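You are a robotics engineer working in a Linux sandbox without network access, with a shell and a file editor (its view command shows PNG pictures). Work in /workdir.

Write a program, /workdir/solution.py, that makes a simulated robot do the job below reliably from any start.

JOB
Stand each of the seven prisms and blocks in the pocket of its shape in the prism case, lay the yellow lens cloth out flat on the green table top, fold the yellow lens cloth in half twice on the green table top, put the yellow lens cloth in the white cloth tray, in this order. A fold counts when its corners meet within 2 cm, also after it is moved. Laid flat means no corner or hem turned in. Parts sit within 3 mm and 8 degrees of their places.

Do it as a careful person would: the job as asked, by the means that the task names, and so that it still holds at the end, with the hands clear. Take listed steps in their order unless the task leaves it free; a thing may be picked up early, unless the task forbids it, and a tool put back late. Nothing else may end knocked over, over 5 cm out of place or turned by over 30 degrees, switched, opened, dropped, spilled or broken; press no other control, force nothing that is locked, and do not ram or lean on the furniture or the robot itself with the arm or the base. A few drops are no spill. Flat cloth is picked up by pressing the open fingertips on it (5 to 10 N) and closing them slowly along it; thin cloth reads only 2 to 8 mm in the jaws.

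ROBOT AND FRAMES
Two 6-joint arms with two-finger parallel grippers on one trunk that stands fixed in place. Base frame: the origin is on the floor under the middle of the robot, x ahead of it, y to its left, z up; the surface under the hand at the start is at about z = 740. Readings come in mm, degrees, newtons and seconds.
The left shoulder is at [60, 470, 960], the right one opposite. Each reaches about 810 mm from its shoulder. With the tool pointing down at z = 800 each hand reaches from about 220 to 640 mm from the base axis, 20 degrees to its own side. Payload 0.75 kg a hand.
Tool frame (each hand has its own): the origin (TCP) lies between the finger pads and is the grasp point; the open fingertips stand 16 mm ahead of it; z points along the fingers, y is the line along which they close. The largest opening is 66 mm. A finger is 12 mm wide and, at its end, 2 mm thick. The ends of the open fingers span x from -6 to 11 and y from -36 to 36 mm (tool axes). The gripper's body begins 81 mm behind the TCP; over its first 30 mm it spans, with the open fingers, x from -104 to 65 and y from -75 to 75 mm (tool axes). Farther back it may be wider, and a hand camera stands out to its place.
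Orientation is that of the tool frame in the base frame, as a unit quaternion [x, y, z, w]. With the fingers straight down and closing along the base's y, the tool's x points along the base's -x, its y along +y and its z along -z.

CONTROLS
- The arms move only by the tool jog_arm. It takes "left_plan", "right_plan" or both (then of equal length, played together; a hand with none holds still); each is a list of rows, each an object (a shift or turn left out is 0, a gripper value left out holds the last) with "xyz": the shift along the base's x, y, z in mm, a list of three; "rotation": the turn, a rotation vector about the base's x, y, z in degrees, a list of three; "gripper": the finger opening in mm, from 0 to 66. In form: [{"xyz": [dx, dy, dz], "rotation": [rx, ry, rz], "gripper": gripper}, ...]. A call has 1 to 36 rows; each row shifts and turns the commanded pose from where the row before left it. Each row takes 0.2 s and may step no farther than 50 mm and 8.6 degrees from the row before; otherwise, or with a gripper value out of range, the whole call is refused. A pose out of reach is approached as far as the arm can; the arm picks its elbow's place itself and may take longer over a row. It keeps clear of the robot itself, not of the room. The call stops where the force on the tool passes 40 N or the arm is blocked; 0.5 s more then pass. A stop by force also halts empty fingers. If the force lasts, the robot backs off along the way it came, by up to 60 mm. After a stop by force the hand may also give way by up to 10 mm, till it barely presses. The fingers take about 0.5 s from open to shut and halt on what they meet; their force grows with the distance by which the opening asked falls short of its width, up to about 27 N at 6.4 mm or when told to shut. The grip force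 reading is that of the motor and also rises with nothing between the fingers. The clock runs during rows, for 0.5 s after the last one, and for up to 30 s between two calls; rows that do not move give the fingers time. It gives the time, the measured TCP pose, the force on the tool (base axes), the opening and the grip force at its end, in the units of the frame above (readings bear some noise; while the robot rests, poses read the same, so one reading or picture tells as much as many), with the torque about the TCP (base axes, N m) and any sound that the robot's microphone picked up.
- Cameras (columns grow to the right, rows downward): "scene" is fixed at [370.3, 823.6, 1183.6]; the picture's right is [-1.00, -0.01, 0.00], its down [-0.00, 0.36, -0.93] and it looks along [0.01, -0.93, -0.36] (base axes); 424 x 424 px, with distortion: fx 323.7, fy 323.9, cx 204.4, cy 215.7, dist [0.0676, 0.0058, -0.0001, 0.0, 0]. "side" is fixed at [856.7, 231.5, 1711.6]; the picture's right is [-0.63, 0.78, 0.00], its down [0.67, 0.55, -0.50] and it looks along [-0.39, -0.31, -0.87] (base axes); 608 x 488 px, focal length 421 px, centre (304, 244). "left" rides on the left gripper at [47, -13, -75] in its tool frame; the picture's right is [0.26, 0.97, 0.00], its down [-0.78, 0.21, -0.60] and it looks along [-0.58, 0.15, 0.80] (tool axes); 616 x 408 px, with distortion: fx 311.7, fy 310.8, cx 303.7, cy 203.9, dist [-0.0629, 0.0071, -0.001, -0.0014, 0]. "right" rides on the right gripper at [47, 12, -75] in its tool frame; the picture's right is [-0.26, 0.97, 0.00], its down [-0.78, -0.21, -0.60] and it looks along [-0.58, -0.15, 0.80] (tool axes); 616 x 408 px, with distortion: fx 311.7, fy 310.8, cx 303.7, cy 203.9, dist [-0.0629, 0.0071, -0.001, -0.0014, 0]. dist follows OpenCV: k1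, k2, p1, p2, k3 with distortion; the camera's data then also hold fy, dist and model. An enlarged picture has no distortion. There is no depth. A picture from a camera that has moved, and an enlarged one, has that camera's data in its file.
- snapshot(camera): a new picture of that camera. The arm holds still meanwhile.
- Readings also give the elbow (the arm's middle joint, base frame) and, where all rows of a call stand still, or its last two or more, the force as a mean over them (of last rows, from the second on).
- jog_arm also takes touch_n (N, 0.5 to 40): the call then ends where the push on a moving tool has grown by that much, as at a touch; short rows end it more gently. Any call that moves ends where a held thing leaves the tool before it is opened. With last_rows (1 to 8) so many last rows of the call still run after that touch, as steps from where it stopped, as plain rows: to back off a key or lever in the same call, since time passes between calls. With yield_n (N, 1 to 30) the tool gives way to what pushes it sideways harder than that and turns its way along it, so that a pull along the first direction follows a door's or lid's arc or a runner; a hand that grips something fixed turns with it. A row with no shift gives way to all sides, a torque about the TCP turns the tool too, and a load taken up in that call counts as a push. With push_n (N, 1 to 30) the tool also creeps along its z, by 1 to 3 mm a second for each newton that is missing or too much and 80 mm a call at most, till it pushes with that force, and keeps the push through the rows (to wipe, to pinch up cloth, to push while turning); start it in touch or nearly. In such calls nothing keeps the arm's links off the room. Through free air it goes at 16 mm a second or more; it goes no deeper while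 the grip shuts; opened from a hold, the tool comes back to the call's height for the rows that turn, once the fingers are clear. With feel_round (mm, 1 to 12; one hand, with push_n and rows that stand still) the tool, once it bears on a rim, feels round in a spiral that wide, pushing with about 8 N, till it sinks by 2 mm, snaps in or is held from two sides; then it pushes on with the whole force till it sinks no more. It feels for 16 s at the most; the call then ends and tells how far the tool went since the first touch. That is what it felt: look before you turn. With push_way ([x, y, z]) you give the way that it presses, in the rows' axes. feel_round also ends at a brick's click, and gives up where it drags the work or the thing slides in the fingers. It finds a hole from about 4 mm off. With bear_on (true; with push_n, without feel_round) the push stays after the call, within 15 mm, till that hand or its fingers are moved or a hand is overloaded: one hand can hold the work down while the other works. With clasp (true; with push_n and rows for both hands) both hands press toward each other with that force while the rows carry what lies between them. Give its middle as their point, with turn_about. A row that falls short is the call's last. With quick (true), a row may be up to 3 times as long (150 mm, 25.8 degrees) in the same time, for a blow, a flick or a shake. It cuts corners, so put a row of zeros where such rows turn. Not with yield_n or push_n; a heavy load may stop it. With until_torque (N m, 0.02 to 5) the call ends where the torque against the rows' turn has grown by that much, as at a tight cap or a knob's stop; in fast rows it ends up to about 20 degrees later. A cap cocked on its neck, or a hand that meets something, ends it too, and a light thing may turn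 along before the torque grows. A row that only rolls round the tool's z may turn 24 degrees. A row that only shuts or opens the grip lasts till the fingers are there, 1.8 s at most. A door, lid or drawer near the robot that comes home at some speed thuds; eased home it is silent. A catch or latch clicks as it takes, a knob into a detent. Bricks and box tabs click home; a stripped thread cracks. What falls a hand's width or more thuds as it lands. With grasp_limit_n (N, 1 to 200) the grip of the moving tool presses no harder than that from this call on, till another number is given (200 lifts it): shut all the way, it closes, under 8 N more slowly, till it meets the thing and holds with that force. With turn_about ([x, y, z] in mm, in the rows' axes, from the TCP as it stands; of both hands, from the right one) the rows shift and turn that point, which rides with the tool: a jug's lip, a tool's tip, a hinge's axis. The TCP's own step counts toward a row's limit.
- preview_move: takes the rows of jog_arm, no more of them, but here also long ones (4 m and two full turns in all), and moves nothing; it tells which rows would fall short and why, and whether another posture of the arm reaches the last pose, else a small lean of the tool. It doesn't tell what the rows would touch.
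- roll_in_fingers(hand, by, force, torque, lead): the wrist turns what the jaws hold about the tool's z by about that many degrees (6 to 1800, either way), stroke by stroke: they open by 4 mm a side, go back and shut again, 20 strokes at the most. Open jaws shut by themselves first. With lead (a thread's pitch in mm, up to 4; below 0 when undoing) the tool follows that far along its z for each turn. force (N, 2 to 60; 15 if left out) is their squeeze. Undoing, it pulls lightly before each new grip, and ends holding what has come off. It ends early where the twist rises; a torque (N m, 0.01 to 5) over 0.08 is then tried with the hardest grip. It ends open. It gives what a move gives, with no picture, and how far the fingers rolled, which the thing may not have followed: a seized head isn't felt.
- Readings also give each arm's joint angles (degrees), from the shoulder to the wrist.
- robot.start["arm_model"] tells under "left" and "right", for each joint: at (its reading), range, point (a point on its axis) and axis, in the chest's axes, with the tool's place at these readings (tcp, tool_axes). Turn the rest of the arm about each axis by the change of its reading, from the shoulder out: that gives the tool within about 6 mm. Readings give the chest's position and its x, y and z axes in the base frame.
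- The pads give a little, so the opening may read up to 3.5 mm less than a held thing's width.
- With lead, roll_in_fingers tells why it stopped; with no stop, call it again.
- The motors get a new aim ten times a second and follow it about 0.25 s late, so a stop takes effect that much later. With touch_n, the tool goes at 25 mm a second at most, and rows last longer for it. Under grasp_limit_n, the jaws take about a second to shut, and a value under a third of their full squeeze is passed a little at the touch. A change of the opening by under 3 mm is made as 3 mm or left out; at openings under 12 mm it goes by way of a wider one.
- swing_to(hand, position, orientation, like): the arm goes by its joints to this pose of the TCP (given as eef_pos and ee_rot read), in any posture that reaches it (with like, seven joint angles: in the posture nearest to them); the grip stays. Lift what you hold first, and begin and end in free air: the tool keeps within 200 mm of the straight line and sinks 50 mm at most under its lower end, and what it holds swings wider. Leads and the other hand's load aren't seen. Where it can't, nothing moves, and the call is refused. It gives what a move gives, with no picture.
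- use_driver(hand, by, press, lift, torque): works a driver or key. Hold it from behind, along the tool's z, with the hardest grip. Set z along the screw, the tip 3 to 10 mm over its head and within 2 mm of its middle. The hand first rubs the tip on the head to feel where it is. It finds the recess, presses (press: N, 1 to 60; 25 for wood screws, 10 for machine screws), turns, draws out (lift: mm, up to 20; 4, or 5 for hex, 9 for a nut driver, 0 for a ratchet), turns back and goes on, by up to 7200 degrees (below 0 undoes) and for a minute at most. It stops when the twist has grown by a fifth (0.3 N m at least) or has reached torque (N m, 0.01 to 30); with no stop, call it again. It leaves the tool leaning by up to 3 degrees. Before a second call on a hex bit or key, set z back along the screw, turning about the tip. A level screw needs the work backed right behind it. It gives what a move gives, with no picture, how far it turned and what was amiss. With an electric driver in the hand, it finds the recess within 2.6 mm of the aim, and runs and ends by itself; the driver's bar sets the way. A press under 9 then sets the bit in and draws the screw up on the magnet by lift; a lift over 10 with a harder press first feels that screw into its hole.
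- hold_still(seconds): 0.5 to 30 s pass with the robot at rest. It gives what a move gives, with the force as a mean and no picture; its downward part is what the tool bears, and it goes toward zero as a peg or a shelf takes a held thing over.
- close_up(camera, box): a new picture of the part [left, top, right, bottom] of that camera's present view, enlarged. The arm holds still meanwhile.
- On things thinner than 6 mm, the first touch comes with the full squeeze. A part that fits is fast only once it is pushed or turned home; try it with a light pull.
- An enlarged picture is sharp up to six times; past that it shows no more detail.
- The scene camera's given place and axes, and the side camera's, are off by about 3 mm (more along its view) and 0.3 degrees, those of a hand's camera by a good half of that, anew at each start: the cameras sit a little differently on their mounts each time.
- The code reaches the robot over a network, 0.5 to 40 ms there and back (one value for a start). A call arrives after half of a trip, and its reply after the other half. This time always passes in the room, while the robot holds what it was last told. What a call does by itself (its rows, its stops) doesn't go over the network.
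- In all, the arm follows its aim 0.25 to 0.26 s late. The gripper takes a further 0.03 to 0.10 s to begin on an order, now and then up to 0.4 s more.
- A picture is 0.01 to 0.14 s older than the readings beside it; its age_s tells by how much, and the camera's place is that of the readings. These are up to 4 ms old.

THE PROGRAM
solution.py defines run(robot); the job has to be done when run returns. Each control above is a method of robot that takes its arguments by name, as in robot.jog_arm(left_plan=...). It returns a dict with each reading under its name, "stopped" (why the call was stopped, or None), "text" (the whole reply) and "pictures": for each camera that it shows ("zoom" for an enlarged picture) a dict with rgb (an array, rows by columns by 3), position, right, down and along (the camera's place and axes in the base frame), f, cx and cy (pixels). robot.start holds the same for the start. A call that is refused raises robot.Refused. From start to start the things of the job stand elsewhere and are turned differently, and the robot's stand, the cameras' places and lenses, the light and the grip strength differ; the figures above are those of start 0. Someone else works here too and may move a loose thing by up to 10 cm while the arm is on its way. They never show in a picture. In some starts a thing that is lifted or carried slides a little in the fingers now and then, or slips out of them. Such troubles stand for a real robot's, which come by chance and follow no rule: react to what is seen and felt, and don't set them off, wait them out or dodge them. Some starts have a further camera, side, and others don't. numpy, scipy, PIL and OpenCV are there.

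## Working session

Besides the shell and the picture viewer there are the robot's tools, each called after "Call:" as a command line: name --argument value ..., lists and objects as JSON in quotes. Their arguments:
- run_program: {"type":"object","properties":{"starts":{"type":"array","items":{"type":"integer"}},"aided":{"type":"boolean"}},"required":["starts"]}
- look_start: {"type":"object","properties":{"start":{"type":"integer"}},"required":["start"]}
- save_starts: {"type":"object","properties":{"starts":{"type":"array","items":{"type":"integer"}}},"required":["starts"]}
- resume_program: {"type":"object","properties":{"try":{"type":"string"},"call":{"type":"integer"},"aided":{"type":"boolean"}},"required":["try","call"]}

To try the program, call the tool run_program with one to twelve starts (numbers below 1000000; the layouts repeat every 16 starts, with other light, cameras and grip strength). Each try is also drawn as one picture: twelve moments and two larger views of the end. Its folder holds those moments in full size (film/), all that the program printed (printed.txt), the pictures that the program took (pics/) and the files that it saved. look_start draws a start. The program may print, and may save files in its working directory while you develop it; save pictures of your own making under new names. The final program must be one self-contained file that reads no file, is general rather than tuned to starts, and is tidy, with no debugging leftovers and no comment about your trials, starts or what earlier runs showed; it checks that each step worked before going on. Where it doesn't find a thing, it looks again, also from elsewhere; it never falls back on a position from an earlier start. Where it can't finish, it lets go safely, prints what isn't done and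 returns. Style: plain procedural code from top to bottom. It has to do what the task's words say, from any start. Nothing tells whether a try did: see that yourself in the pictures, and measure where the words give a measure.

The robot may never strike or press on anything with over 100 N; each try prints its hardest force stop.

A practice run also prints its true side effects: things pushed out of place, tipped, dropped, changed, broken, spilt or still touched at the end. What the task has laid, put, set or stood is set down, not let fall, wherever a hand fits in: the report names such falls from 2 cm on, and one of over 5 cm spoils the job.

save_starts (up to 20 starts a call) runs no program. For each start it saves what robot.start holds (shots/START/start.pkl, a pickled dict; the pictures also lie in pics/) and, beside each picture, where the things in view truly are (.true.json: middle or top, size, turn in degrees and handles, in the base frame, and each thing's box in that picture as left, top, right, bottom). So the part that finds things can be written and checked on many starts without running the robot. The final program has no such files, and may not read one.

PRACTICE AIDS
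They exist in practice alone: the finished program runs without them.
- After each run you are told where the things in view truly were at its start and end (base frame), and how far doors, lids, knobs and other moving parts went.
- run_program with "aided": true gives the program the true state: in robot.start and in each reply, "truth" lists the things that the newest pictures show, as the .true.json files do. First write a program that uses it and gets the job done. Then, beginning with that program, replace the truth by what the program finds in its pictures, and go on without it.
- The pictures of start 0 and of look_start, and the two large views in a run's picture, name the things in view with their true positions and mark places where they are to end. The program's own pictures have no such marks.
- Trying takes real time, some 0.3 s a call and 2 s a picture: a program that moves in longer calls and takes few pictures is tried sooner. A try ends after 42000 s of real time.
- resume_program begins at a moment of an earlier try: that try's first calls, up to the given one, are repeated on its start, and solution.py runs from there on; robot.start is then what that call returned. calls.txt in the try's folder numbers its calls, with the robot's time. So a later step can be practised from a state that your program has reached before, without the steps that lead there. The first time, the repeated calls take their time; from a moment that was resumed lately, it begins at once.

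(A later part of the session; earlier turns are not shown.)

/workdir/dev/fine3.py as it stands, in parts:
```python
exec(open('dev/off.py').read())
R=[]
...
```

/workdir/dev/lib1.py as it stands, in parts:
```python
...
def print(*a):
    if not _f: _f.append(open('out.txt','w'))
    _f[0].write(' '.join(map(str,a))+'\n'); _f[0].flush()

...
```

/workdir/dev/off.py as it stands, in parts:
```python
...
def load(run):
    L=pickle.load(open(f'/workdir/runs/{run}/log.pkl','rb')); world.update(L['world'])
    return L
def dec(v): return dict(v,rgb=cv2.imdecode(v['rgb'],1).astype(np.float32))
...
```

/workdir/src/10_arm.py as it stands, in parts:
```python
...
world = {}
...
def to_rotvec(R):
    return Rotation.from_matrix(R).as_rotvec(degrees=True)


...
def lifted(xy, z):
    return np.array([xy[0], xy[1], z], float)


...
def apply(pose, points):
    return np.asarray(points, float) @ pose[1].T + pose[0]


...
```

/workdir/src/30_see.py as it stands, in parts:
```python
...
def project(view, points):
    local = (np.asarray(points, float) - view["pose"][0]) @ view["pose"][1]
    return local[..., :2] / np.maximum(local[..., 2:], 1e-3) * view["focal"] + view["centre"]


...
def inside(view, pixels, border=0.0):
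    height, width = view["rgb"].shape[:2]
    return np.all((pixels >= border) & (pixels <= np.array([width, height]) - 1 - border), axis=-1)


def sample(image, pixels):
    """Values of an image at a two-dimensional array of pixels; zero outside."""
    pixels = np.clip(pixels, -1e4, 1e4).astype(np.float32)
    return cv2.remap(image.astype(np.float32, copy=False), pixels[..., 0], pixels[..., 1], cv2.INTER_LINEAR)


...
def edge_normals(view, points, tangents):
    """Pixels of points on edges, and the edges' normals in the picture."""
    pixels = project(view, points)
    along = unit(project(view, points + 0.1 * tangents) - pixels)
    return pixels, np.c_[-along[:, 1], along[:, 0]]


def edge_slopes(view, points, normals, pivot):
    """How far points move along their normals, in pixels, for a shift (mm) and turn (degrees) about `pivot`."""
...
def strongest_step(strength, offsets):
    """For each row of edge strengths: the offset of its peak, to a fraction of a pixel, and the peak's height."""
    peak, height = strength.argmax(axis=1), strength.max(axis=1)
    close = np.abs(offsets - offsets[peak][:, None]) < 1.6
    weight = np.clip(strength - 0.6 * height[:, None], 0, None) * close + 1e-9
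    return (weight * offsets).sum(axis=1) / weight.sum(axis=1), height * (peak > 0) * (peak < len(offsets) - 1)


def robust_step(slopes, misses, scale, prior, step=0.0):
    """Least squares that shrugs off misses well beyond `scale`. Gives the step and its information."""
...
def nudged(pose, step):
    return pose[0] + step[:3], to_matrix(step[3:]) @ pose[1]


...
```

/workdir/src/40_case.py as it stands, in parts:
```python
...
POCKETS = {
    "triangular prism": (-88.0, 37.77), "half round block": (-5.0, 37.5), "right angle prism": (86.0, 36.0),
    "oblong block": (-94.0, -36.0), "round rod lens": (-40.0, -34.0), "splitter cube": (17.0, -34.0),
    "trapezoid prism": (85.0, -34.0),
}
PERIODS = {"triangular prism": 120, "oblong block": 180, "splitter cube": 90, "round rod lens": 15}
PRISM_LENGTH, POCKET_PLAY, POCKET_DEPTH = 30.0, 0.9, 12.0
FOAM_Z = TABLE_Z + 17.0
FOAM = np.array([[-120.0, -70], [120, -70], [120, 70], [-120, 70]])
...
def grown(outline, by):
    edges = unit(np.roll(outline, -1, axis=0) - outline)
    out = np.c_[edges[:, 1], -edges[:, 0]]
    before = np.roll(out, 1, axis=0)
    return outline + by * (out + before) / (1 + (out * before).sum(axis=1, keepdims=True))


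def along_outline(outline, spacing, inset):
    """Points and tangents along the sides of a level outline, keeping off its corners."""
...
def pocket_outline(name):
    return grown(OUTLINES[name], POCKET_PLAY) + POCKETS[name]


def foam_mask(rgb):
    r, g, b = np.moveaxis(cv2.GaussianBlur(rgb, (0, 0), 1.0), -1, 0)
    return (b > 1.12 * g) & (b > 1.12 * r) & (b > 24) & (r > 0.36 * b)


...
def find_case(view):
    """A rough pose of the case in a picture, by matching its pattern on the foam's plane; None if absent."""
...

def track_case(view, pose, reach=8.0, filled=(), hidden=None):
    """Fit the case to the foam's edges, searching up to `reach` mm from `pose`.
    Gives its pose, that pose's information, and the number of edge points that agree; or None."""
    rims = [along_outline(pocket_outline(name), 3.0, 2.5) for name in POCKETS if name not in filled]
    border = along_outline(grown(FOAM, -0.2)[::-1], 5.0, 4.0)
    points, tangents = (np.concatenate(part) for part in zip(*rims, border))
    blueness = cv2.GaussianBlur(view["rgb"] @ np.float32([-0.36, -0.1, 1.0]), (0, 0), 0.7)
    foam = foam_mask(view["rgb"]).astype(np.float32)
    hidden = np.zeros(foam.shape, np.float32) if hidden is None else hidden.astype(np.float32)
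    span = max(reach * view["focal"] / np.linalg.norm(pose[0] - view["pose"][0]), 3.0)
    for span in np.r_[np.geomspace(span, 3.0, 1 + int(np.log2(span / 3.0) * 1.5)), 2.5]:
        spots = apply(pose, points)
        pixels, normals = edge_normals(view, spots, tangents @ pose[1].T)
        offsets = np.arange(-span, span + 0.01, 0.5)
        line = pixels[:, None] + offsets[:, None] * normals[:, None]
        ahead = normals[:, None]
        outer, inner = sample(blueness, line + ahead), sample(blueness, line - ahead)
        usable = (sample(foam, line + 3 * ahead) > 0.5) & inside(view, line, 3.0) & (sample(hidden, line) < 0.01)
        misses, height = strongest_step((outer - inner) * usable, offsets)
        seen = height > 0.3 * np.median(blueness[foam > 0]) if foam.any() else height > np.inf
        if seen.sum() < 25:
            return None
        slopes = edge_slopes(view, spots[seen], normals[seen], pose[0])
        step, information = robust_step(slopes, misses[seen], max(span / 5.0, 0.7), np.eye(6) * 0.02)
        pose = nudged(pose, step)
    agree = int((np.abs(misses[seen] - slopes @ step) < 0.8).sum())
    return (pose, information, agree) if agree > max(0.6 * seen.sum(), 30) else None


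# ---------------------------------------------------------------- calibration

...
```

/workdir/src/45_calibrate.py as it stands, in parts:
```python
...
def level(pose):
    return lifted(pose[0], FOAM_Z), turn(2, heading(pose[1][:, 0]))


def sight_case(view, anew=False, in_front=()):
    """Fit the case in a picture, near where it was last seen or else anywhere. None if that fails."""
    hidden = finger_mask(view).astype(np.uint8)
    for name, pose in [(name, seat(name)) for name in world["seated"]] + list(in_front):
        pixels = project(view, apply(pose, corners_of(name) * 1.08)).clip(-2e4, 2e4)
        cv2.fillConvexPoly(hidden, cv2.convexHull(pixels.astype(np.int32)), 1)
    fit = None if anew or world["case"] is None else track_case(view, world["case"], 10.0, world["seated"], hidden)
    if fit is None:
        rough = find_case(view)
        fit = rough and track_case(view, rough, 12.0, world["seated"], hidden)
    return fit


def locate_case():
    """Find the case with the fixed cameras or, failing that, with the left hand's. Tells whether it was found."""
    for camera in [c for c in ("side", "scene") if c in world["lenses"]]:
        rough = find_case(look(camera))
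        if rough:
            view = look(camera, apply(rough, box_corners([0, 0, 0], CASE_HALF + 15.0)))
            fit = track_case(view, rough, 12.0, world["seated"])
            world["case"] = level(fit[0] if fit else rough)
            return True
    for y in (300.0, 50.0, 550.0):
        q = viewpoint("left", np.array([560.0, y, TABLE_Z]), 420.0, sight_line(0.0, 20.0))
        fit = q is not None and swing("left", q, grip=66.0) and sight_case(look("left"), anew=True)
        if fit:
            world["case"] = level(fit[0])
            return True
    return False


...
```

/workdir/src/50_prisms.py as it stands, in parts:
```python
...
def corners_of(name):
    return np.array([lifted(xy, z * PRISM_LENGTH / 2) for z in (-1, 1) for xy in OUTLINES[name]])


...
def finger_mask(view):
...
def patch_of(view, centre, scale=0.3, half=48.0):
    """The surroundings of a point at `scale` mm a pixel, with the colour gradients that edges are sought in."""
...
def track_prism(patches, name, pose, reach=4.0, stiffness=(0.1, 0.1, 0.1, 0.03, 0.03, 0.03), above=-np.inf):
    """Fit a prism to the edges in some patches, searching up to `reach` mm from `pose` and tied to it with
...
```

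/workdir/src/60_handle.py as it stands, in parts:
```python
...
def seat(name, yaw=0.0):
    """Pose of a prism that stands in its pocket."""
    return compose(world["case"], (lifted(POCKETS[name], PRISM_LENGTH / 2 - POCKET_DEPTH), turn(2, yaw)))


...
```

```bash
cd /workdir && python3 - <<'E'
s=open('src/40_case.py').read()
s=s.replace("POCKET_DEPTH = 30.0, 0.9, 12.0","POCKET_DEPTH = 30.0, 0.9, 10.0")
a=s.index("def track_case("); b=s.index("# ---------------------------------------------------------------- calibration")
s=s[:a]+'''def track_case(view, pose, reach, hidden, spread=(7.0,) * 6, pivot=(0.0, 0.0)):
    """Fit the case to the foam's edges, searching up to `reach` mm from `pose`; `spread` tells how far off that
    pose may be at the point `pivot`. Gives the pose, its information and the length of edge that agrees; or None."""
    outlines = [pocket_outline(name) for name in POCKETS] + [grown(FOAM, -0.2)[::-1]]
    points, tangents = (np.concatenate(part) for part in zip(*[along_outline(o, 2.0, 2.0) for o in outlines]))
    points, guess = points - lifted(pivot, 0.0), (apply(pose, lifted(pivot, 0.0)), pose[1])
    blueness = cv2.GaussianBlur(view["rgb"] @ np.float32([-0.36, -0.1, 1.0]), (0, 0), 0.7)
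    foam, hidden, pose = foam_mask(view["rgb"]).astype(np.float32), hidden.astype(np.float32), guess
    span = max(reach * view["focal"] / np.linalg.norm(pose[0] - view["pose"][0]), 3.0)
    for span in np.r_[np.geomspace(span, 3.0, 1 + int(np.log2(span / 3.0) * 1.5)), 2.5]:
        spots = apply(pose, points)
        pixels, normals = edge_normals(view, spots, tangents @ pose[1].T)
        offsets = np.arange(-span, span + 0.01, 0.5)
        line = pixels[:, None] + offsets[:, None] * normals[:, None]
        ahead = normals[:, None]
        outer, inner = sample(blueness, line + ahead), sample(blueness, line - ahead)
        usable = (sample(foam, line + 3 * ahead) > 0.5) & inside(view, line, 3.0) & (sample(hidden, line) < 0.01)
        misses, height = strongest_step((outer - inner) / (sample(blueness, line + 3 * ahead) + 10.0) * usable, offsets)
        seen = height > 0.15
        if seen.sum() < 12:
            return None
        slopes = edge_slopes(view, spots[seen], normals[seen], pose[0])
        back = np.r_[guess[0] - pose[0], to_rotvec(guess[1] @ pose[1].T)]
        step, information = robust_step(slopes, misses[seen] - slopes @ back, max(span / 5.0, 0.7),
                                        np.diag(spread) ** -1.0 if False else np.diag(np.array(spread) ** -2.0), -back)
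        pose = nudged(pose, back + step)
    agree = (np.abs(misses[seen] - slopes @ (back + step)) < 0.9).sum()
    return ((apply(pose, -lifted(pivot, 0.0)), pose[1]), information, 2.0 * agree) if agree > 0.6 * seen.sum() else None


'''.replace("np.diag(spread) ** -1.0 if False else ","")+s[b:]
open('src/40_case.py','w').write(s)
s=open('src/45_calibrate.py').read()
a=s.index("def sight_case("); b=s.index("def locate_case")
s=s[:a]+'''def hidden_mask(view, prisms=()):
    """What the fingers, the seated prisms and some other (name, pose) prisms cover in a picture."""
    hidden = finger_mask(view).astype(np.uint8)
    for name, pose in [(name, seat(name)) for name in world["seated"]] + list(prisms):
        pixels = project(view, apply(pose, corners_of(name) * 1.04)).clip(-2e4, 2e4)
        cv2.fillConvexPoly(hidden, cv2.convexHull(pixels.astype(np.int32)), 1)
    return hidden


def sight_case(view, anew=False):
    """Fit the case in a picture, near where it was last seen or else anywhere. None if that fails."""
    fit = None if anew else track_case(view, world["case"], 10.0, hidden_mask(view))
    if fit is None or fit[2] < 300.0:
        rough = find_case(view)
        fit = rough and track_case(view, rough, 12.0, finger_mask(view))
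    return fit if fit and fit[2] > 200.0 else None


'''+s[b:]
s=s.replace('track_case(view, rough, 12.0, world["seated"])','track_case(view, rough, 12.0, finger_mask(view))')
open('src/45_calibrate.py','w').write(s)
E
cat > dev/t9.py <<'E'
exec(open('dev/off.py').read())
ims=[]
for run in sys.argv[1:]:
    L=load(run); order=list(world['seated']); base=level(L['world']['case'])
    V=[v for v in L['views'] if 'fit' in v]
    for vz,v in zip(V[::2],V[1::2]):
        v=dec(v); vz=dec(vz); name,pose,case=v['fit']; world['seated']=order[:order.index(name)]
        world['case']=g=level(case) if case[1][2,2]>.999 else base
        pk=lifted(POCKETS[name],0); o=[]
        for w in (v,vz):
            f=track_case(w,g,3.0,hidden_mask(w,[(name,pose)]),(1.5,1.5,.3,.1,.1,.7),POCKETS[name])
            o.append(f and '%s %s n=%d sd %s'%((apply(f[0],pk)-apply(g,pk)).round(1),to_rotvec(f[0][1]@g[1].T).round(1),f[2],np.sqrt(np.diag(np.linalg.inv(f[1])))[[0,1,5]].round(2)))
        h=track_prism([patch_of(v,pose[0],0.2,42.)],name,pose,2,(0.3, 0.3, 0.6, 0.1, 0.1, 0.03),FOAM_Z+.5)
        print(name[:5],'h%.0f'%(pose[0][2]-772),*o,'| prism whole',(h[0][0]-pose[0]).round(1),round(h[1],2))
E
python3 dev/t9.py 012_start1 012_start6 | sed 's/  */ /g; s/\[ /[/g'
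```

```text
right h31 [0. -0. 0.1] [-0. 0. 0.] n=226 sd [0.15 0.08 0.13] [0.3 -0.3 0.3] [-0. -0. 0.1] n=204 sd [0.1 0.05 0.12] | prism whole [-0.1 0. 0. ] 0.88
right h7 [0.1 -0. 0.3] [-0. 0. 0.1] n=208 sd [0.12 0.07 0.12] [-0.1 0.1 0.3] [-0. -0. 0.] n=168 sd [0.1 0.05 0.13] | prism whole [0. 0.1 -0. ] 0.93
right h-10 [-0.1 0.7 0.2] [-0. 0. 0.2] n=148 sd [0.19 0.15 0.14] [0.1 0.8 0.1] [-0. -0. 0.2] n=100 sd [0.37 0.1 0.13] | prism whole [-0.2 -0.2 0.1] 0.94
trape h26 [-0. -0.1 0. ] [-0.1 -0.1 0. ] n=516 sd [0.07 0.06 0.04] [-0.1 -0.1 -0. ] [-0. -0. 0.] n=262 sd [0.07 0.06 0.06] | prism whole [0.1 0.1 -0.5] 0.97
trape h6 [-0.1 -0.1 -0.1] [-0.1 -0.1 -0. ] n=368 sd [0.08 0.06 0.05] [-0.1 -0.1 0. ] [-0.1 -0. -0.1] n=230 sd [0.08 0.06 0.06] | prism whole [0.1 0. -0.1] 0.98
trape h-10 [-0.2 -0.2 -0.2] [-0.1 -0. -0.1] n=246 sd [0.09 0.07 0.07] [-0.2 -0.2 -0.1] [-0. -0. -0.] n=170 sd [0.09 0.07 0.06] | prism whole [0. 0. 0.] 0.99
half h29 [-0.1 0. 0. ] [0. 0.1 0. ] n=356 sd [0.09 0.11 0.06] [0.6 -0.2 0.2] [0. -0.1 0.1] n=290 sd [0.07 0.08 0.05] | prism whole [0.1 -0. -0.2] 0.86
half h4 [-0.1 -0.1 0.2] [-0. 0.1 0. ] n=236 sd [0.09 0.1 0.06] [-0. -0.1 0.2] [0. -0. 0.1] n=154 sd [0.07 0.1 0.07] | prism whole [-0. 0.1 -0.1] 0.93
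half h-10 [-0.1 0. -0.1] [0. 0. 0.] n=206 sd [0.08 0.1 0.06] [-0.1 -0.1 -0. ] [0. -0. -0.] n=110 sd [0.08 0.18 0.14] | prism whole [-0.1 0. 0. ] 0.94
split h30 [-0.1 0. 0.3] [0.1 -0. -0.1] n=212 sd [0.09 0.1 0.14] [-0.1 0.1 0.3] [0. -0. -0.3] n=188 sd [0.06 0.07 0.12] | prism whole [-0.1 0.1 0. ] 0.86
split h6 [-0. -0.2 0. ] [0. 0. 0.] n=152 sd [0.09 0.11 0.19] [0. -0.2 0.1] [-0. 0. -0.1] n=126 sd [0.06 0.07 0.11] | prism whole [-0.1 0. 0. ] 0.98
split h-10 [0.1 -0.2 -0.3] [0. 0.1 -0.4] n=110 sd [0.11 0.16 0.11] [0.2 -0.3 -0.1] [-0. 0. -0.3] n=86 sd [0.07 0.09 0.08] | prism whole [-0. 0. 0.] 0.99
trian h30 [0.7 0.6 -0.1] [-0. -0. -0.4] n=140 sd [0.09 0.11 0.18] [0.8 0.7 -0.1] [-0. -0. -0.4] n=148 sd [0.06 0.08 0.11] | prism whole [-0. 0. -0.1] 0.94
trian h5 [0.8 0.9 -0. ] [-0. -0. -0.4] n=144 sd [0.07 0.1 0.16] [0.9 0.9 0.1] [-0. -0. -0.4] n=148 sd [0.06 0.09 0.12] | prism whole [-0.1 -0. 0.2] 0.86
trian h2 [-0. -0.1 -0.2] [-0. -0. -0.] n=144 sd [0.07 0.13 0.16] [0. -0.1 -0.2] [-0. -0. 0.] n=148 sd [0.05 0.1 0.11] | prism whole [-0.2 -0.2 0.2] 0.86
trian h-1 [0.2 -0. -0.1] [0. 0. -0.] n=140 sd [0.08 0.12 0.16] [0.2 0. -0.1] [-0. 0. 0.1] n=146 sd [0.06 0.1 0.11] | prism whole [-0. -0. -0.] 0.93
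trian h-1 [0.1 -0.2 -0.1] [-0. 0. -0.1] n=136 sd [0.07 0.12 0.16] [0.1 -0.2 -0.2] [-0. 0. 0.] n=144 sd [0.06 0.1 0.11] | prism whole [0. 0.1 0. ] 0.91
trian h-0 [0.2 -0.3 -0. ] [-0. 0. 0.] n=144 sd [0.07 0.11 0.15] [0.3 -0.3 0.1] [-0. -0. 0.] n=146 sd [0.05 0.09 0.11] | prism whole [0. -0. -0.] 0.91
trian h-6 [0.4 0.2 -0.1] [-0. -0. -0.] n=136 sd [0.07 0.11 0.16] [0.4 0.1 -0.1] [-0. -0. 0.] n=140 sd [0.05 0.09 0.11] | prism whole [0.2 0.1 0.1] 0.67
round h31 [-0.1 0.1 0. ] [0. 0. -0.] n=388 sd [0.05 0.08 0.05] [0.3 0.1 0.2] [0. 0. -0.] n=190 sd [0.04 0.06 0.06] | prism whole [0.2 -0.1 -0.5] 0.97
round h5 [-0.1 0. 0.2] [0. 0. 0.] n=354 sd [0.05 0.07 0.05] [-0.1 0. -0.2] [-0. -0. -0.1] n=174 sd [0.04 0.06 0.07] | prism whole [0. -0. -0.2] 0.98
round h-11 [-0.1 -0.1 -0.2] [0. 0.1 -0. ] n=290 sd [0.05 0.07 0.06] [-0. -0.1 -0.2] [-0. -0. -0.] n=130 sd [0.04 0.06 0.08] | prism whole [-0. 0. -0.] 0.96
oblon h28 [-0.7 0. 0.1] [-0. 0. 0.] n=146 sd [0.08 0.12 0.11] [-0.5 0.1 -0.1] [-0. 0. -0.] n=176 sd [0.05 0.07 0.07] | prism whole [-0. -0.1 0.3] 0.78
oblon h5 [-0.1 0.2 0.2] [-0. 0. -0.1] n=170 sd [0.07 0.1 0.08] [-0.1 0.2 0.2] [0. 0. -0.2] n=172 sd [0.04 0.07 0.06] | prism whole [0. 0.1 -0.3] 0.95
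oblon h-11 [0.3 -0.2 -0. ] [-0. 0. -0.3] n=138 sd [0.07 0.13 0.08] [0.3 -0.2 -0. ] [-0. 0. -0.2] n=114 sd [0.06 0.13 0.07] | prism whole [-0. -0.1 -0. ] 0.93
oblon h30 [-0. -0.1 0.2] [0. -0. -0.] n=418 sd [0.1 0.07 0.06] [0.1 -0.1 0.3] [0. -0. -0.] n=300 sd [0.08 0.06 0.06] | prism whole [-0.1 -0. -0.1] 0.92
oblon h7 [-0.1 -0.1 0.1] [-0. 0. -0.1] n=266 sd [0.09 0.07 0.07] [-0. -0. 0.1] [0. 0. 0.] n=186 sd [0.08 0.06 0.07] | prism whole [-0. 0. -0.1] 0.92
oblon h-9 [-0. -0.1 -0. ] [-0. 0. 0.] n=166 sd [0.2 0.11 0.15] [-0.2 -0.1 0. ] [-0. 0. -0.1] n=102 sd [0.2 0.11 0.15] | prism whole [-0.2 -0. 0.1] 0.92
round h29 [-0. -0.1 0. ] [0. -0. -0.] n=366 sd [0.14 0.09 0.09] [0.1 0.3 0.2] [-0. -0. -0.1] n=228 sd [0.12 0.08 0.11] | prism whole [0.1 -0. -0.3] 0.96
round h5 [-0. -0. 0.1] [0. -0. -0.1] n=270 sd [0.15 0.1 0.12] [-0.2 0.1 -0.1] [0. -0. -0.3] n=152 sd [0.14 0.13 0.14] | prism whole [-0.1 -0. -0. ] 0.93
round h-10 [0. -0. 0.] [0. -0. -0.] n=240 sd [0.15 0.1 0.12] [0.2 0.2 -0.1] [-0. -0. 0.1] n=138 sd [0.18 0.17 0.14] | prism whole [-0. -0. -0.] 0.96
split h29 [-0.1 -0.1 -0.1] [-0. 0. -0.1] n=338 sd [0.08 0.15 0.07] [0.1 -0. -0. ] [0. 0. -0.] n=286 sd [0.07 0.11 0.06] | prism whole [0. 0.1 -0.2] 0.96
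split h6 [-0.1 0.1 -0.1] [-0. 0. -0.] n=244 sd [0.09 0.17 0.08] [-0.1 0.1 -0. ] [0. 0. -0.1] n=190 sd [0.07 0.13 0.07] | prism whole [-0.1 -0. -0.1] 0.95
split h-10 [-0.1 -0.1 -0. ] [-0. 0. -0.1] n=202 sd [0.11 0.14 0.09] [-0. 0. -0.1] [-0.1 -0. -0. ] n=144 sd [0.09 0.11 0.08] | prism whole [-0. 0. 0.] 0.95
trape h30 [0.4 -0.3 0.2] [-0.1 0. -0.2] n=324 sd [0.07 0.1 0.09] [0.5 -0.2 0.2] [-0. 0. -0.2] n=296 sd [0.06 0.08 0.07] | prism whole [0.1 -0.1 0. ] 0.97
trape h4 [0.3 -0.3 0.2] [-0. 0. -0.3] n=248 sd [0.08 0.1 0.09] [0.3 -0.2 0.1] [-0. 0. -0.2] n=188 sd [0.06 0.08 0.08] | prism whole [0.1 -0.1 0.1] 0.94
trape h-10 [0.4 -0.7 -0.3] [-0. 0. -0.6] n=186 sd [0.11 0.22 0.18] [0.3 -0.5 -0.4] [-0. -0. -0.5] n=162 sd [0.09 0.16 0.14] | prism whole [0. -0.2 -0. ] 0.95
trian h29 [-0. -0. -0.1] [0. -0. 0.] n=280 sd [0.06 0.08 0.06] [0.1 0.1 0. ] [0. 0. -0.] n=188 sd [0.05 0.06 0.06] | prism whole [0. -0. -0.2] 0.87
trian h7 [0. -0.1 -0.1] [0. 0. 0.1] n=260 sd [0.05 0.08 0.05] [0. -0.1 0. ] [0. 0. 0.1] n=162 sd [0.04 0.07 0.07] | prism whole [-0.1 0. 0. ] 0.94
trian h-10 [-0.1 0. -0.1] [-0. -0. -0.] n=204 sd [0.06 0.09 0.07] [-0. 0.1 0. ] [-0. -0. -0.] n=94 sd [0.07 0.16 0.08] | prism whole [0. -0. 0.] 0.97
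half h30 [-0.1 0.1 -0. ] [0.1 0. -0.1] n=206 sd [0.1 0.23 0.14] [0.1 -0. 0.1] [0. -0. -0.1] n=172 sd [0.07 0.18 0.14] | prism whole [0. -0. -0.3] 0.92
half h6 [-0.1 -0.1 -0.1] [0. 0. 0.] n=154 sd [0.09 0.21 0.18] [-0.1 -0.1 0. ] [-0. -0. -0.1] n=98 sd [0.07 0.16 0.18] | prism whole [-0.1 0.1 0. ] 0.91
half h-11 [-0.2 0.4 -0.3] [0. 0. -0.1] n=80 sd [0.2 0.54 0.3 ] [-0.1 -0. -0.2] [-0. 0. -0.2] n=60 sd [0.37 1.46 0.2 ] | prism whole [0.1 -0. -0. ] 0.92
right h30 [-0.1 -0. -0.2] [-0. 0. -0.1] n=206 sd [0.07 0.1 0.13] [0.1 -0.1 -0.1] [-0. 0. -0.] n=152 sd [0.06 0.09 0.1 ] | prism whole [-0. -0. -0.2] 0.79
right h6 [-0.1 0.1 -0.2] [-0. 0. -0.] n=154 sd [0.08 0.11 0.13] [-0.1 0.1 -0.1] [-0. 0. 0.] n=152 sd [0.06 0.09 0.09] | prism whole [-0. 0.1 -0.3] 0.79
right h-0 [0.3 -0.6 0.1] [0. 0. 0.] n=152 sd [0.08 0.13 0.13] [0.3 -0.3 0.1] [0. -0. -0.] n=158 sd [0.06 0.09 0.09] | prism whole [0.1 0.3 -0.2] 0.82
right h0 [0.3 -0.5 0. ] [0. 0. -0.] n=124 sd [0.11 0.21 0.12] [0.3 -0.3 -0. ] [-0. -0. -0.] n=120 sd [0.1 0.2 0.09] | prism whole [0.1 -0.1 -0.2] 0.82
right h1 [-0.9 0. 0. ] [0. 0. 0.1] n=138 sd [0.09 0.15 0.12] [-1. 0.2 -0. ] [-0. -0. 0.2] n=124 sd [0.1 0.16 0.09] | prism whole [0. 0.2 -0.4] 0.88
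right h-1 [-0.8 -0.3 0. ] [-0. -0. 0.2] n=128 sd [0.1 0.18 0.12] [-0.8 -0.2 0. ] [0. 0. 0.2] n=122 sd [0.11 0.2 0.09] | prism whole [0.1 -0. -0. ] 0.92
right h-11 [-1. -0.3 0. ] [-0. 0. 0.2] n=126 sd [0.12 0.22 0.12] [-1. -0.2 0. ] [0. -0. 0.2] n=122 sd [0.1 0.19 0.09] | prism whole [0.1 -0.1 0.1] 0.93
```

```bash
cd /workdir && ls -la . src dev && wc -l src/*.py && cat src/0*.py src/10_arm.py 2>/dev/null
```

```text
.:
total 108
drwxr-xr-x 10 agent agent  4096 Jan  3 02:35 .
drwxr-xr-x 22 root  root   4096 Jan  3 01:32 ..
drwxr-xr-x  2 agent agent  4096 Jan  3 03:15 __pycache__
drwxr-xr-x  2 agent agent  4096 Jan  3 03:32 dev
drwxr-xr-x  2 agent agent  4096 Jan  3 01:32 pics
drwxr-xr-x 23 agent agent  4096 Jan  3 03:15 runs
drwxr-xr-x 18 agent agent  4096 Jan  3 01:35 shots
-rw-r--r--  1 agent agent 61568 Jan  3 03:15 solution.py
drwxr-xr-x  2 agent agent  4096 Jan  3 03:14 src
drwxr-xr-x  3 agent agent  4096 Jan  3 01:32 start0
drwxr-xr-x  2 agent agent  4096 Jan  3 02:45 v

dev:
total 228
drwxr-xr-x  2 agent agent  4096 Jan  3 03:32 .
drwxr-xr-x 10 agent agent  4096 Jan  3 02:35 ..
-rw-r--r--  1 agent agent 87889 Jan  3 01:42 cal.pkl
-rw-r--r--  1 agent agent  4200 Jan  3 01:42 casefit.py
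-rw-r--r--  1 agent agent   857 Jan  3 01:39 e1.py
-rw-r--r--  1 agent agent  1231 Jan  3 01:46 e2.py
-rw-r--r--  1 agent agent   580 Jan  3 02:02 e3.py
-rw-r--r--  1 agent agent  3217 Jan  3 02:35 e4.py
-rw-r--r--  1 agent agent  1377 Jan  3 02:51 e5.py
-rw-r--r--  1 agent agent   630 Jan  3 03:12 e6.py
-rw-r--r--  1 agent agent  2815 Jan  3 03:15 e7.py
-rw-r--r--  1 agent agent   496 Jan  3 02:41 fine.py
-rw-r--r--  1 agent agent   567 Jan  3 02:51 fine2.py
-rw-r--r--  1 agent agent   648 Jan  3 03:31 fine3.py
-rw-r--r--  1 agent agent  2192 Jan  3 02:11 fric.py
-rw-r--r--  1 agent agent   389 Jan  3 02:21 fric2.py
-rw-r--r--  1 agent agent  1396 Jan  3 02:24 fric3.py
-rw-r--r--  1 agent agent  1280 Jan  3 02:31 fric4.py
-rw-r--r--  1 agent agent  1729 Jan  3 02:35 hooks.py
-rw-r--r--  1 agent agent  2376 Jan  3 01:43 kin.py
-rw-r--r--  1 agent agent  2381 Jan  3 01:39 lib0.py
-rw-r--r--  1 agent agent  2870 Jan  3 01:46 lib1.py
-rwxr-xr-x  1 agent agent   105 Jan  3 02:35 mk.sh
-rw-r--r--  1 agent agent  1528 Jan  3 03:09 off.py
-rw-r--r--  1 agent agent   778 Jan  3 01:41 rect.py
-rw-r--r--  1 agent agent   805 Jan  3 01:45 sheet.py
-rw-r--r--  1 agent agent   610 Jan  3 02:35 t1.py
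-rw-r--r--  1 agent agent   687 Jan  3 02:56 t2.py
-rw-r--r--  1 agent agent   419 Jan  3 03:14 t3.py
-rw-r--r--  1 agent agent   997 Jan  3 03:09 t4.py
-rw-r--r--  1 agent agent   984 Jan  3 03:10 t5.py
-rw-r--r--  1 agent agent   871 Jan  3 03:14 t6.py
-rw-r--r--  1 agent agent   489 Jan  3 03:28 t7.py
-rw-r--r--  1 agent agent   180 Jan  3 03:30 t8.py
-rw-r--r--  1 agent agent   950 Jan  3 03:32 t9.py

src:
total 80
drwxr-xr-x  2 agent agent  4096 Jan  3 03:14 .
drwxr-xr-x 10 agent agent  4096 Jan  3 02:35 ..
-rw-r--r--  1 agent agent  7819 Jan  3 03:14 10_arm.py
-rw-r--r--  1 agent agent  8956 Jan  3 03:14 20_move.py
-rw-r--r--  1 agent agent  6586 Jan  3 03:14 30_see.py
-rw-r--r--  1 agent agent  9168 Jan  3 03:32 40_case.py
-rw-r--r--  1 agent agent  3567 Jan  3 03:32 45_calibrate.py
-rw-r--r--  1 agent agent 11944 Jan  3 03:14 50_prisms.py
-rw-r--r--  1 agent agent  8672 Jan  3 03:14 60_handle.py
-rw-r--r--  1 agent agent   722 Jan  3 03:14 90_start.py
  203 src/10_arm.py
  191 src/20_move.py
  133 src/30_see.py
  171 src/40_case.py
   76 src/45_calibrate.py
  209 src/50_prisms.py
  180 src/60_handle.py
   14 src/90_start.py
 1177 total
"""Stand seven prisms in their case, then spread a lens cloth, fold it twice and put it in its tray.

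All lengths are in mm and all angles in degrees. A pose is a pair (position, rotation matrix).
"""
import itertools

import cv2
import numpy as np
from scipy import ndimage
from scipy.optimize import least_squares, linear_sum_assignment
from scipy.spatial.transform import Rotation

HANDS = ("left", "right")
TABLE_Z = 740.0
UP = np.array([0.0, 0.0, 1.0])

# What the program knows at the moment: the robot, its last readings, and a record for each arm.
world = {}


# ---------------------------------------------------------------- geometry

def unit(v):
    v = np.asarray(v, float)
    return v / (np.linalg.norm(v, axis=-1, keepdims=True) + 1e-12)


def turn(axis, angle):
    """Rotation matrix about the base axis 0, 1 or 2."""
    c, s = np.cos(np.radians(angle)), np.sin(np.radians(angle))
    i, j = (axis + 1) % 3, (axis + 2) % 3
    R = np.eye(3)
    R[i, i] = R[j, j] = c
    R[j, i], R[i, j] = s, -s
    return R


def to_matrix(rotvec):
    return cv2.Rodrigues(np.radians(np.asarray(rotvec, float)))[0]


def to_rotvec(R):
    return Rotation.from_matrix(R).as_rotvec(degrees=True)


def heading(v):
    return float(np.degrees(np.arctan2(v[1], v[0])))


def bearing(angle):
    return np.array([np.cos(np.radians(angle)), np.sin(np.radians(angle)), 0.0])


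def wrap(angle, period=360.0):
    return (angle + period / 2) % period - period / 2


def lifted(xy, z):
    return np.array([xy[0], xy[1], z], float)


def pointing(yaw, lean=0.0):
    """Fingers down, leaning by `lean` toward the heading `yaw`, and closing across that heading."""
    return turn(2, yaw) @ turn(1, 180.0 - lean)


def compose(a, b):
    return a[0] + a[1] @ b[0], a[1] @ b[1]


def inverse(a):
    return -a[1].T @ a[0], a[1].T


def apply(pose, points):
    return np.asarray(points, float) @ pose[1].T + pose[0]


def blend(a, b, t):
    return a[0] + t * (b[0] - a[0]), to_matrix(t * to_rotvec(b[1] @ a[1].T)) @ a[1]


def gap(a, b):
    """Distance and angle between two poses."""
    return float(np.linalg.norm(a[0] - b[0])), float(np.linalg.norm(to_rotvec(a[1] @ b[1].T)))


# ---------------------------------------------------------------- the arms' kinematics

UPPER_ARM, ELBOW_SET, FOREARM, HAND_LENGTH = 305.9, 11.22, 299.9, 199.8
JOINTS = [0, 1, 3, 4, 5, 6]
JOINT_LOW = np.array([-175.0, -104.0, 25.0, -175.0, -105.0, -175.0])
JOINT_HIGH = np.array([175.0, 70.0, 178.0, 175.0, 126.0, 175.0])
SENSE = {"left": np.array([-1, 1, 1, -1, 1, -1.0]), "right": np.ones(6)}
TOOL_AXES = turn(1, 90.0)


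def chain(hand, q):
    """Tool pose, elbow and wrist of the ideal arm at the joint angles q."""
    q = q * SENSE[hand]
    waist = turn(2, q[0])
    elbow = world[hand]["shoulder"] + waist @ turn(1, q[1] + ELBOW_SET)[:, 2] * UPPER_ARM
    forearm = waist @ turn(1, q[1] + q[2] - 90.0)
    wrist = elbow + forearm[:, 0] * FOREARM
    R = forearm @ turn(0, q[3]) @ turn(1, q[4]) @ turn(0, q[5]) @ TOOL_AXES
    return (wrist + R[:, 2] * HAND_LENGTH, R), elbow, wrist


def ideal_joints(hand, pose, near):
    """Joint angles of the ideal arm for a pose, with the wrist's posture nearest to `near`; None beyond reach."""
    d = pose[0] - pose[1][:, 2] * HAND_LENGTH - world[hand]["shoulder"]
    span, rise = np.linalg.norm(d), np.degrees(np.arctan2(d[2], np.hypot(d[0], d[1])))
    if not 60.0 < span < UPPER_ARM + FOREARM - 0.5:
        return None
    at_shoulder = np.degrees(np.arccos((UPPER_ARM ** 2 + span ** 2 - FOREARM ** 2) / (2 * UPPER_ARM * span)))
    at_wrist = np.degrees(np.arccos((FOREARM ** 2 + span ** 2 - UPPER_ARM ** 2) / (2 * FOREARM * span)))
    waist, shoulder, pitch = heading(d), 90.0 - rise - at_shoulder - ELBOW_SET, at_wrist - rise
    W = (turn(2, waist) @ turn(1, pitch)).T @ pose[1] @ TOOL_AXES.T
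    bend = np.degrees(np.arccos(np.clip(W[0, 0], -1, 1)))
    roll, spin = heading([-W[2, 0], W[1, 0]]), heading([W[0, 2], W[0, 1]])
    options = [np.array([waist, shoulder, pitch + 90.0 - shoulder, *w]) * SENSE[hand]
               for w in ((roll, bend, spin), (wrap(roll + 180.0), -bend, wrap(spin + 180.0)))]
    return min(options, key=lambda q: np.abs(q - near)[3:5].sum())


def gravity_load(hand, q):
    """Rough torque of the arm's weight on each joint, in N m."""
    (_, R), elbow, wrist = chain(hand, q)
    shoulder, waist = world[hand]["shoulder"], q[0] * SENSE[hand][0]
    out, along = bearing(waist), unit(wrist - elbow)
    hand_centre = wrist + 90.0 * R[:, 2] - 15.0 * R[:, 0]
    moment = np.cross(hand_centre - wrist, -UP) * 0.009
    pitch_axis = to_matrix(along * q[3] * SENSE[hand][3]) @ bearing(waist + 90.0)
    at_elbow = ((hand_centre - elbow) * 0.009 + (wrist - elbow) * 0.0035) @ out
    at_shoulder = at_elbow + (elbow - shoulder) @ out * 0.020
    return np.array([0.0, at_shoulder, at_elbow, moment @ along, moment @ pitch_axis, moment @ R[:, 2]]) * SENSE[hand]


# The calibration of an arm: joint zeros, joint flex, shift and tilt of its foot, shift and tilt of its camera.
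ZEROS, FLEX, FOOT_SHIFT, FOOT_TILT, LENS_SHIFT, LENS_TILT = (
    slice(0, 6), slice(6, 12), slice(12, 15), slice(15, 18), slice(18, 21), slice(21, 24))
CALIBRATION_SPREAD = np.array([1.0, 0.8, 0.8, 3.0, 2.0, 3.0] + [0.01, 0.06, 0.1, 0.5, 0.5, 0.01]
                              + [1.0] * 3 + [0.3] * 3 + [2.0] * 3 + [0.2] * 3)


def foot_pose(hand, calibration):
    R, shoulder = to_matrix(calibration[FOOT_TILT]), world[hand]["shoulder"]
    return shoulder - R @ shoulder + calibration[FOOT_SHIFT], R


def tool_at(hand, q, calibration=None, load=None):
    """Where the tool truly is when the joints read q."""
    c = world[hand]["calibration"] if calibration is None else calibration
    load = gravity_load(hand, q) if load is None else load
    return compose(foot_pose(hand, c), chain(hand, q + c[ZEROS] + c[FLEX] * load)[0])


def camera_mount(hand, calibration=None):
    c = world[hand]["calibration"] if calibration is None else calibration
    position, R = world[hand]["mount"]
    return position + c[LENS_SHIFT], to_matrix(c[LENS_TILT]) @ R


def joints_for(hand, pose, near=None, margin=2.0):
    """Joint readings that truly bring the tool to a pose; None if it is out of reach."""
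    c = world[hand]["calibration"]
    near = world[hand]["q"] if near is None else near
    q = ideal_joints(hand, compose(inverse(foot_pose(hand, c)), pose), near + c[ZEROS])
    if q is None:
        return None
    q = q - c[ZEROS] - c[FLEX] * gravity_load(hand, q - c[ZEROS])
    room = np.array([1.0, 1.0, 4.0, 3.0, 2.0, 3.0]) * margin
    return q if np.all((q > JOINT_LOW + room) & (q < JOINT_HIGH - room)) else None


def posture_for(hand, pose, margin=2.0):
    """Joints for a pose with the wrist bent the usual way and clear of its straight position; else None."""
    q = joints_for(hand, pose, np.array([0.0, 0.0, 0.0, 0.0, 90.0, 0.0]), margin)
    return q if q is not None and q[4] > 14.0 and abs(q[3]) < 110.0 else None


def tool(hand):
    return tool_at(hand, world[hand]["q"])


def opening(hand):
    return world["readings"][hand + "_opening"]


def read_joints(hand, readings):
    """Joint angles, sharpened with the finer readings of the elbow and the tool."""
    q = np.array(readings[hand + "_joint angles"], float)[JOINTS]
    R = Rotation.from_quat(readings[hand + "_ee_rot"]).as_matrix()

    def misfit(x):
        (position, axes), elbow, _ = chain(hand, x)
        twist = axes @ R.T
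        return np.r_[(x - q) / 0.04, (position - readings[hand + "_eef_pos"]) / 0.15,
                     (elbow - readings[hand + "_elbow"]) / 0.2, (twist - twist.T)[[2, 0, 1], [1, 2, 0]] / 0.0016]

    r = misfit(q)
    slope = np.array([(misfit(q + 0.01 * e) - r) / 0.01 for e in np.eye(6)]).T
    return q - np.linalg.lstsq(slope, r, rcond=None)[0]
```

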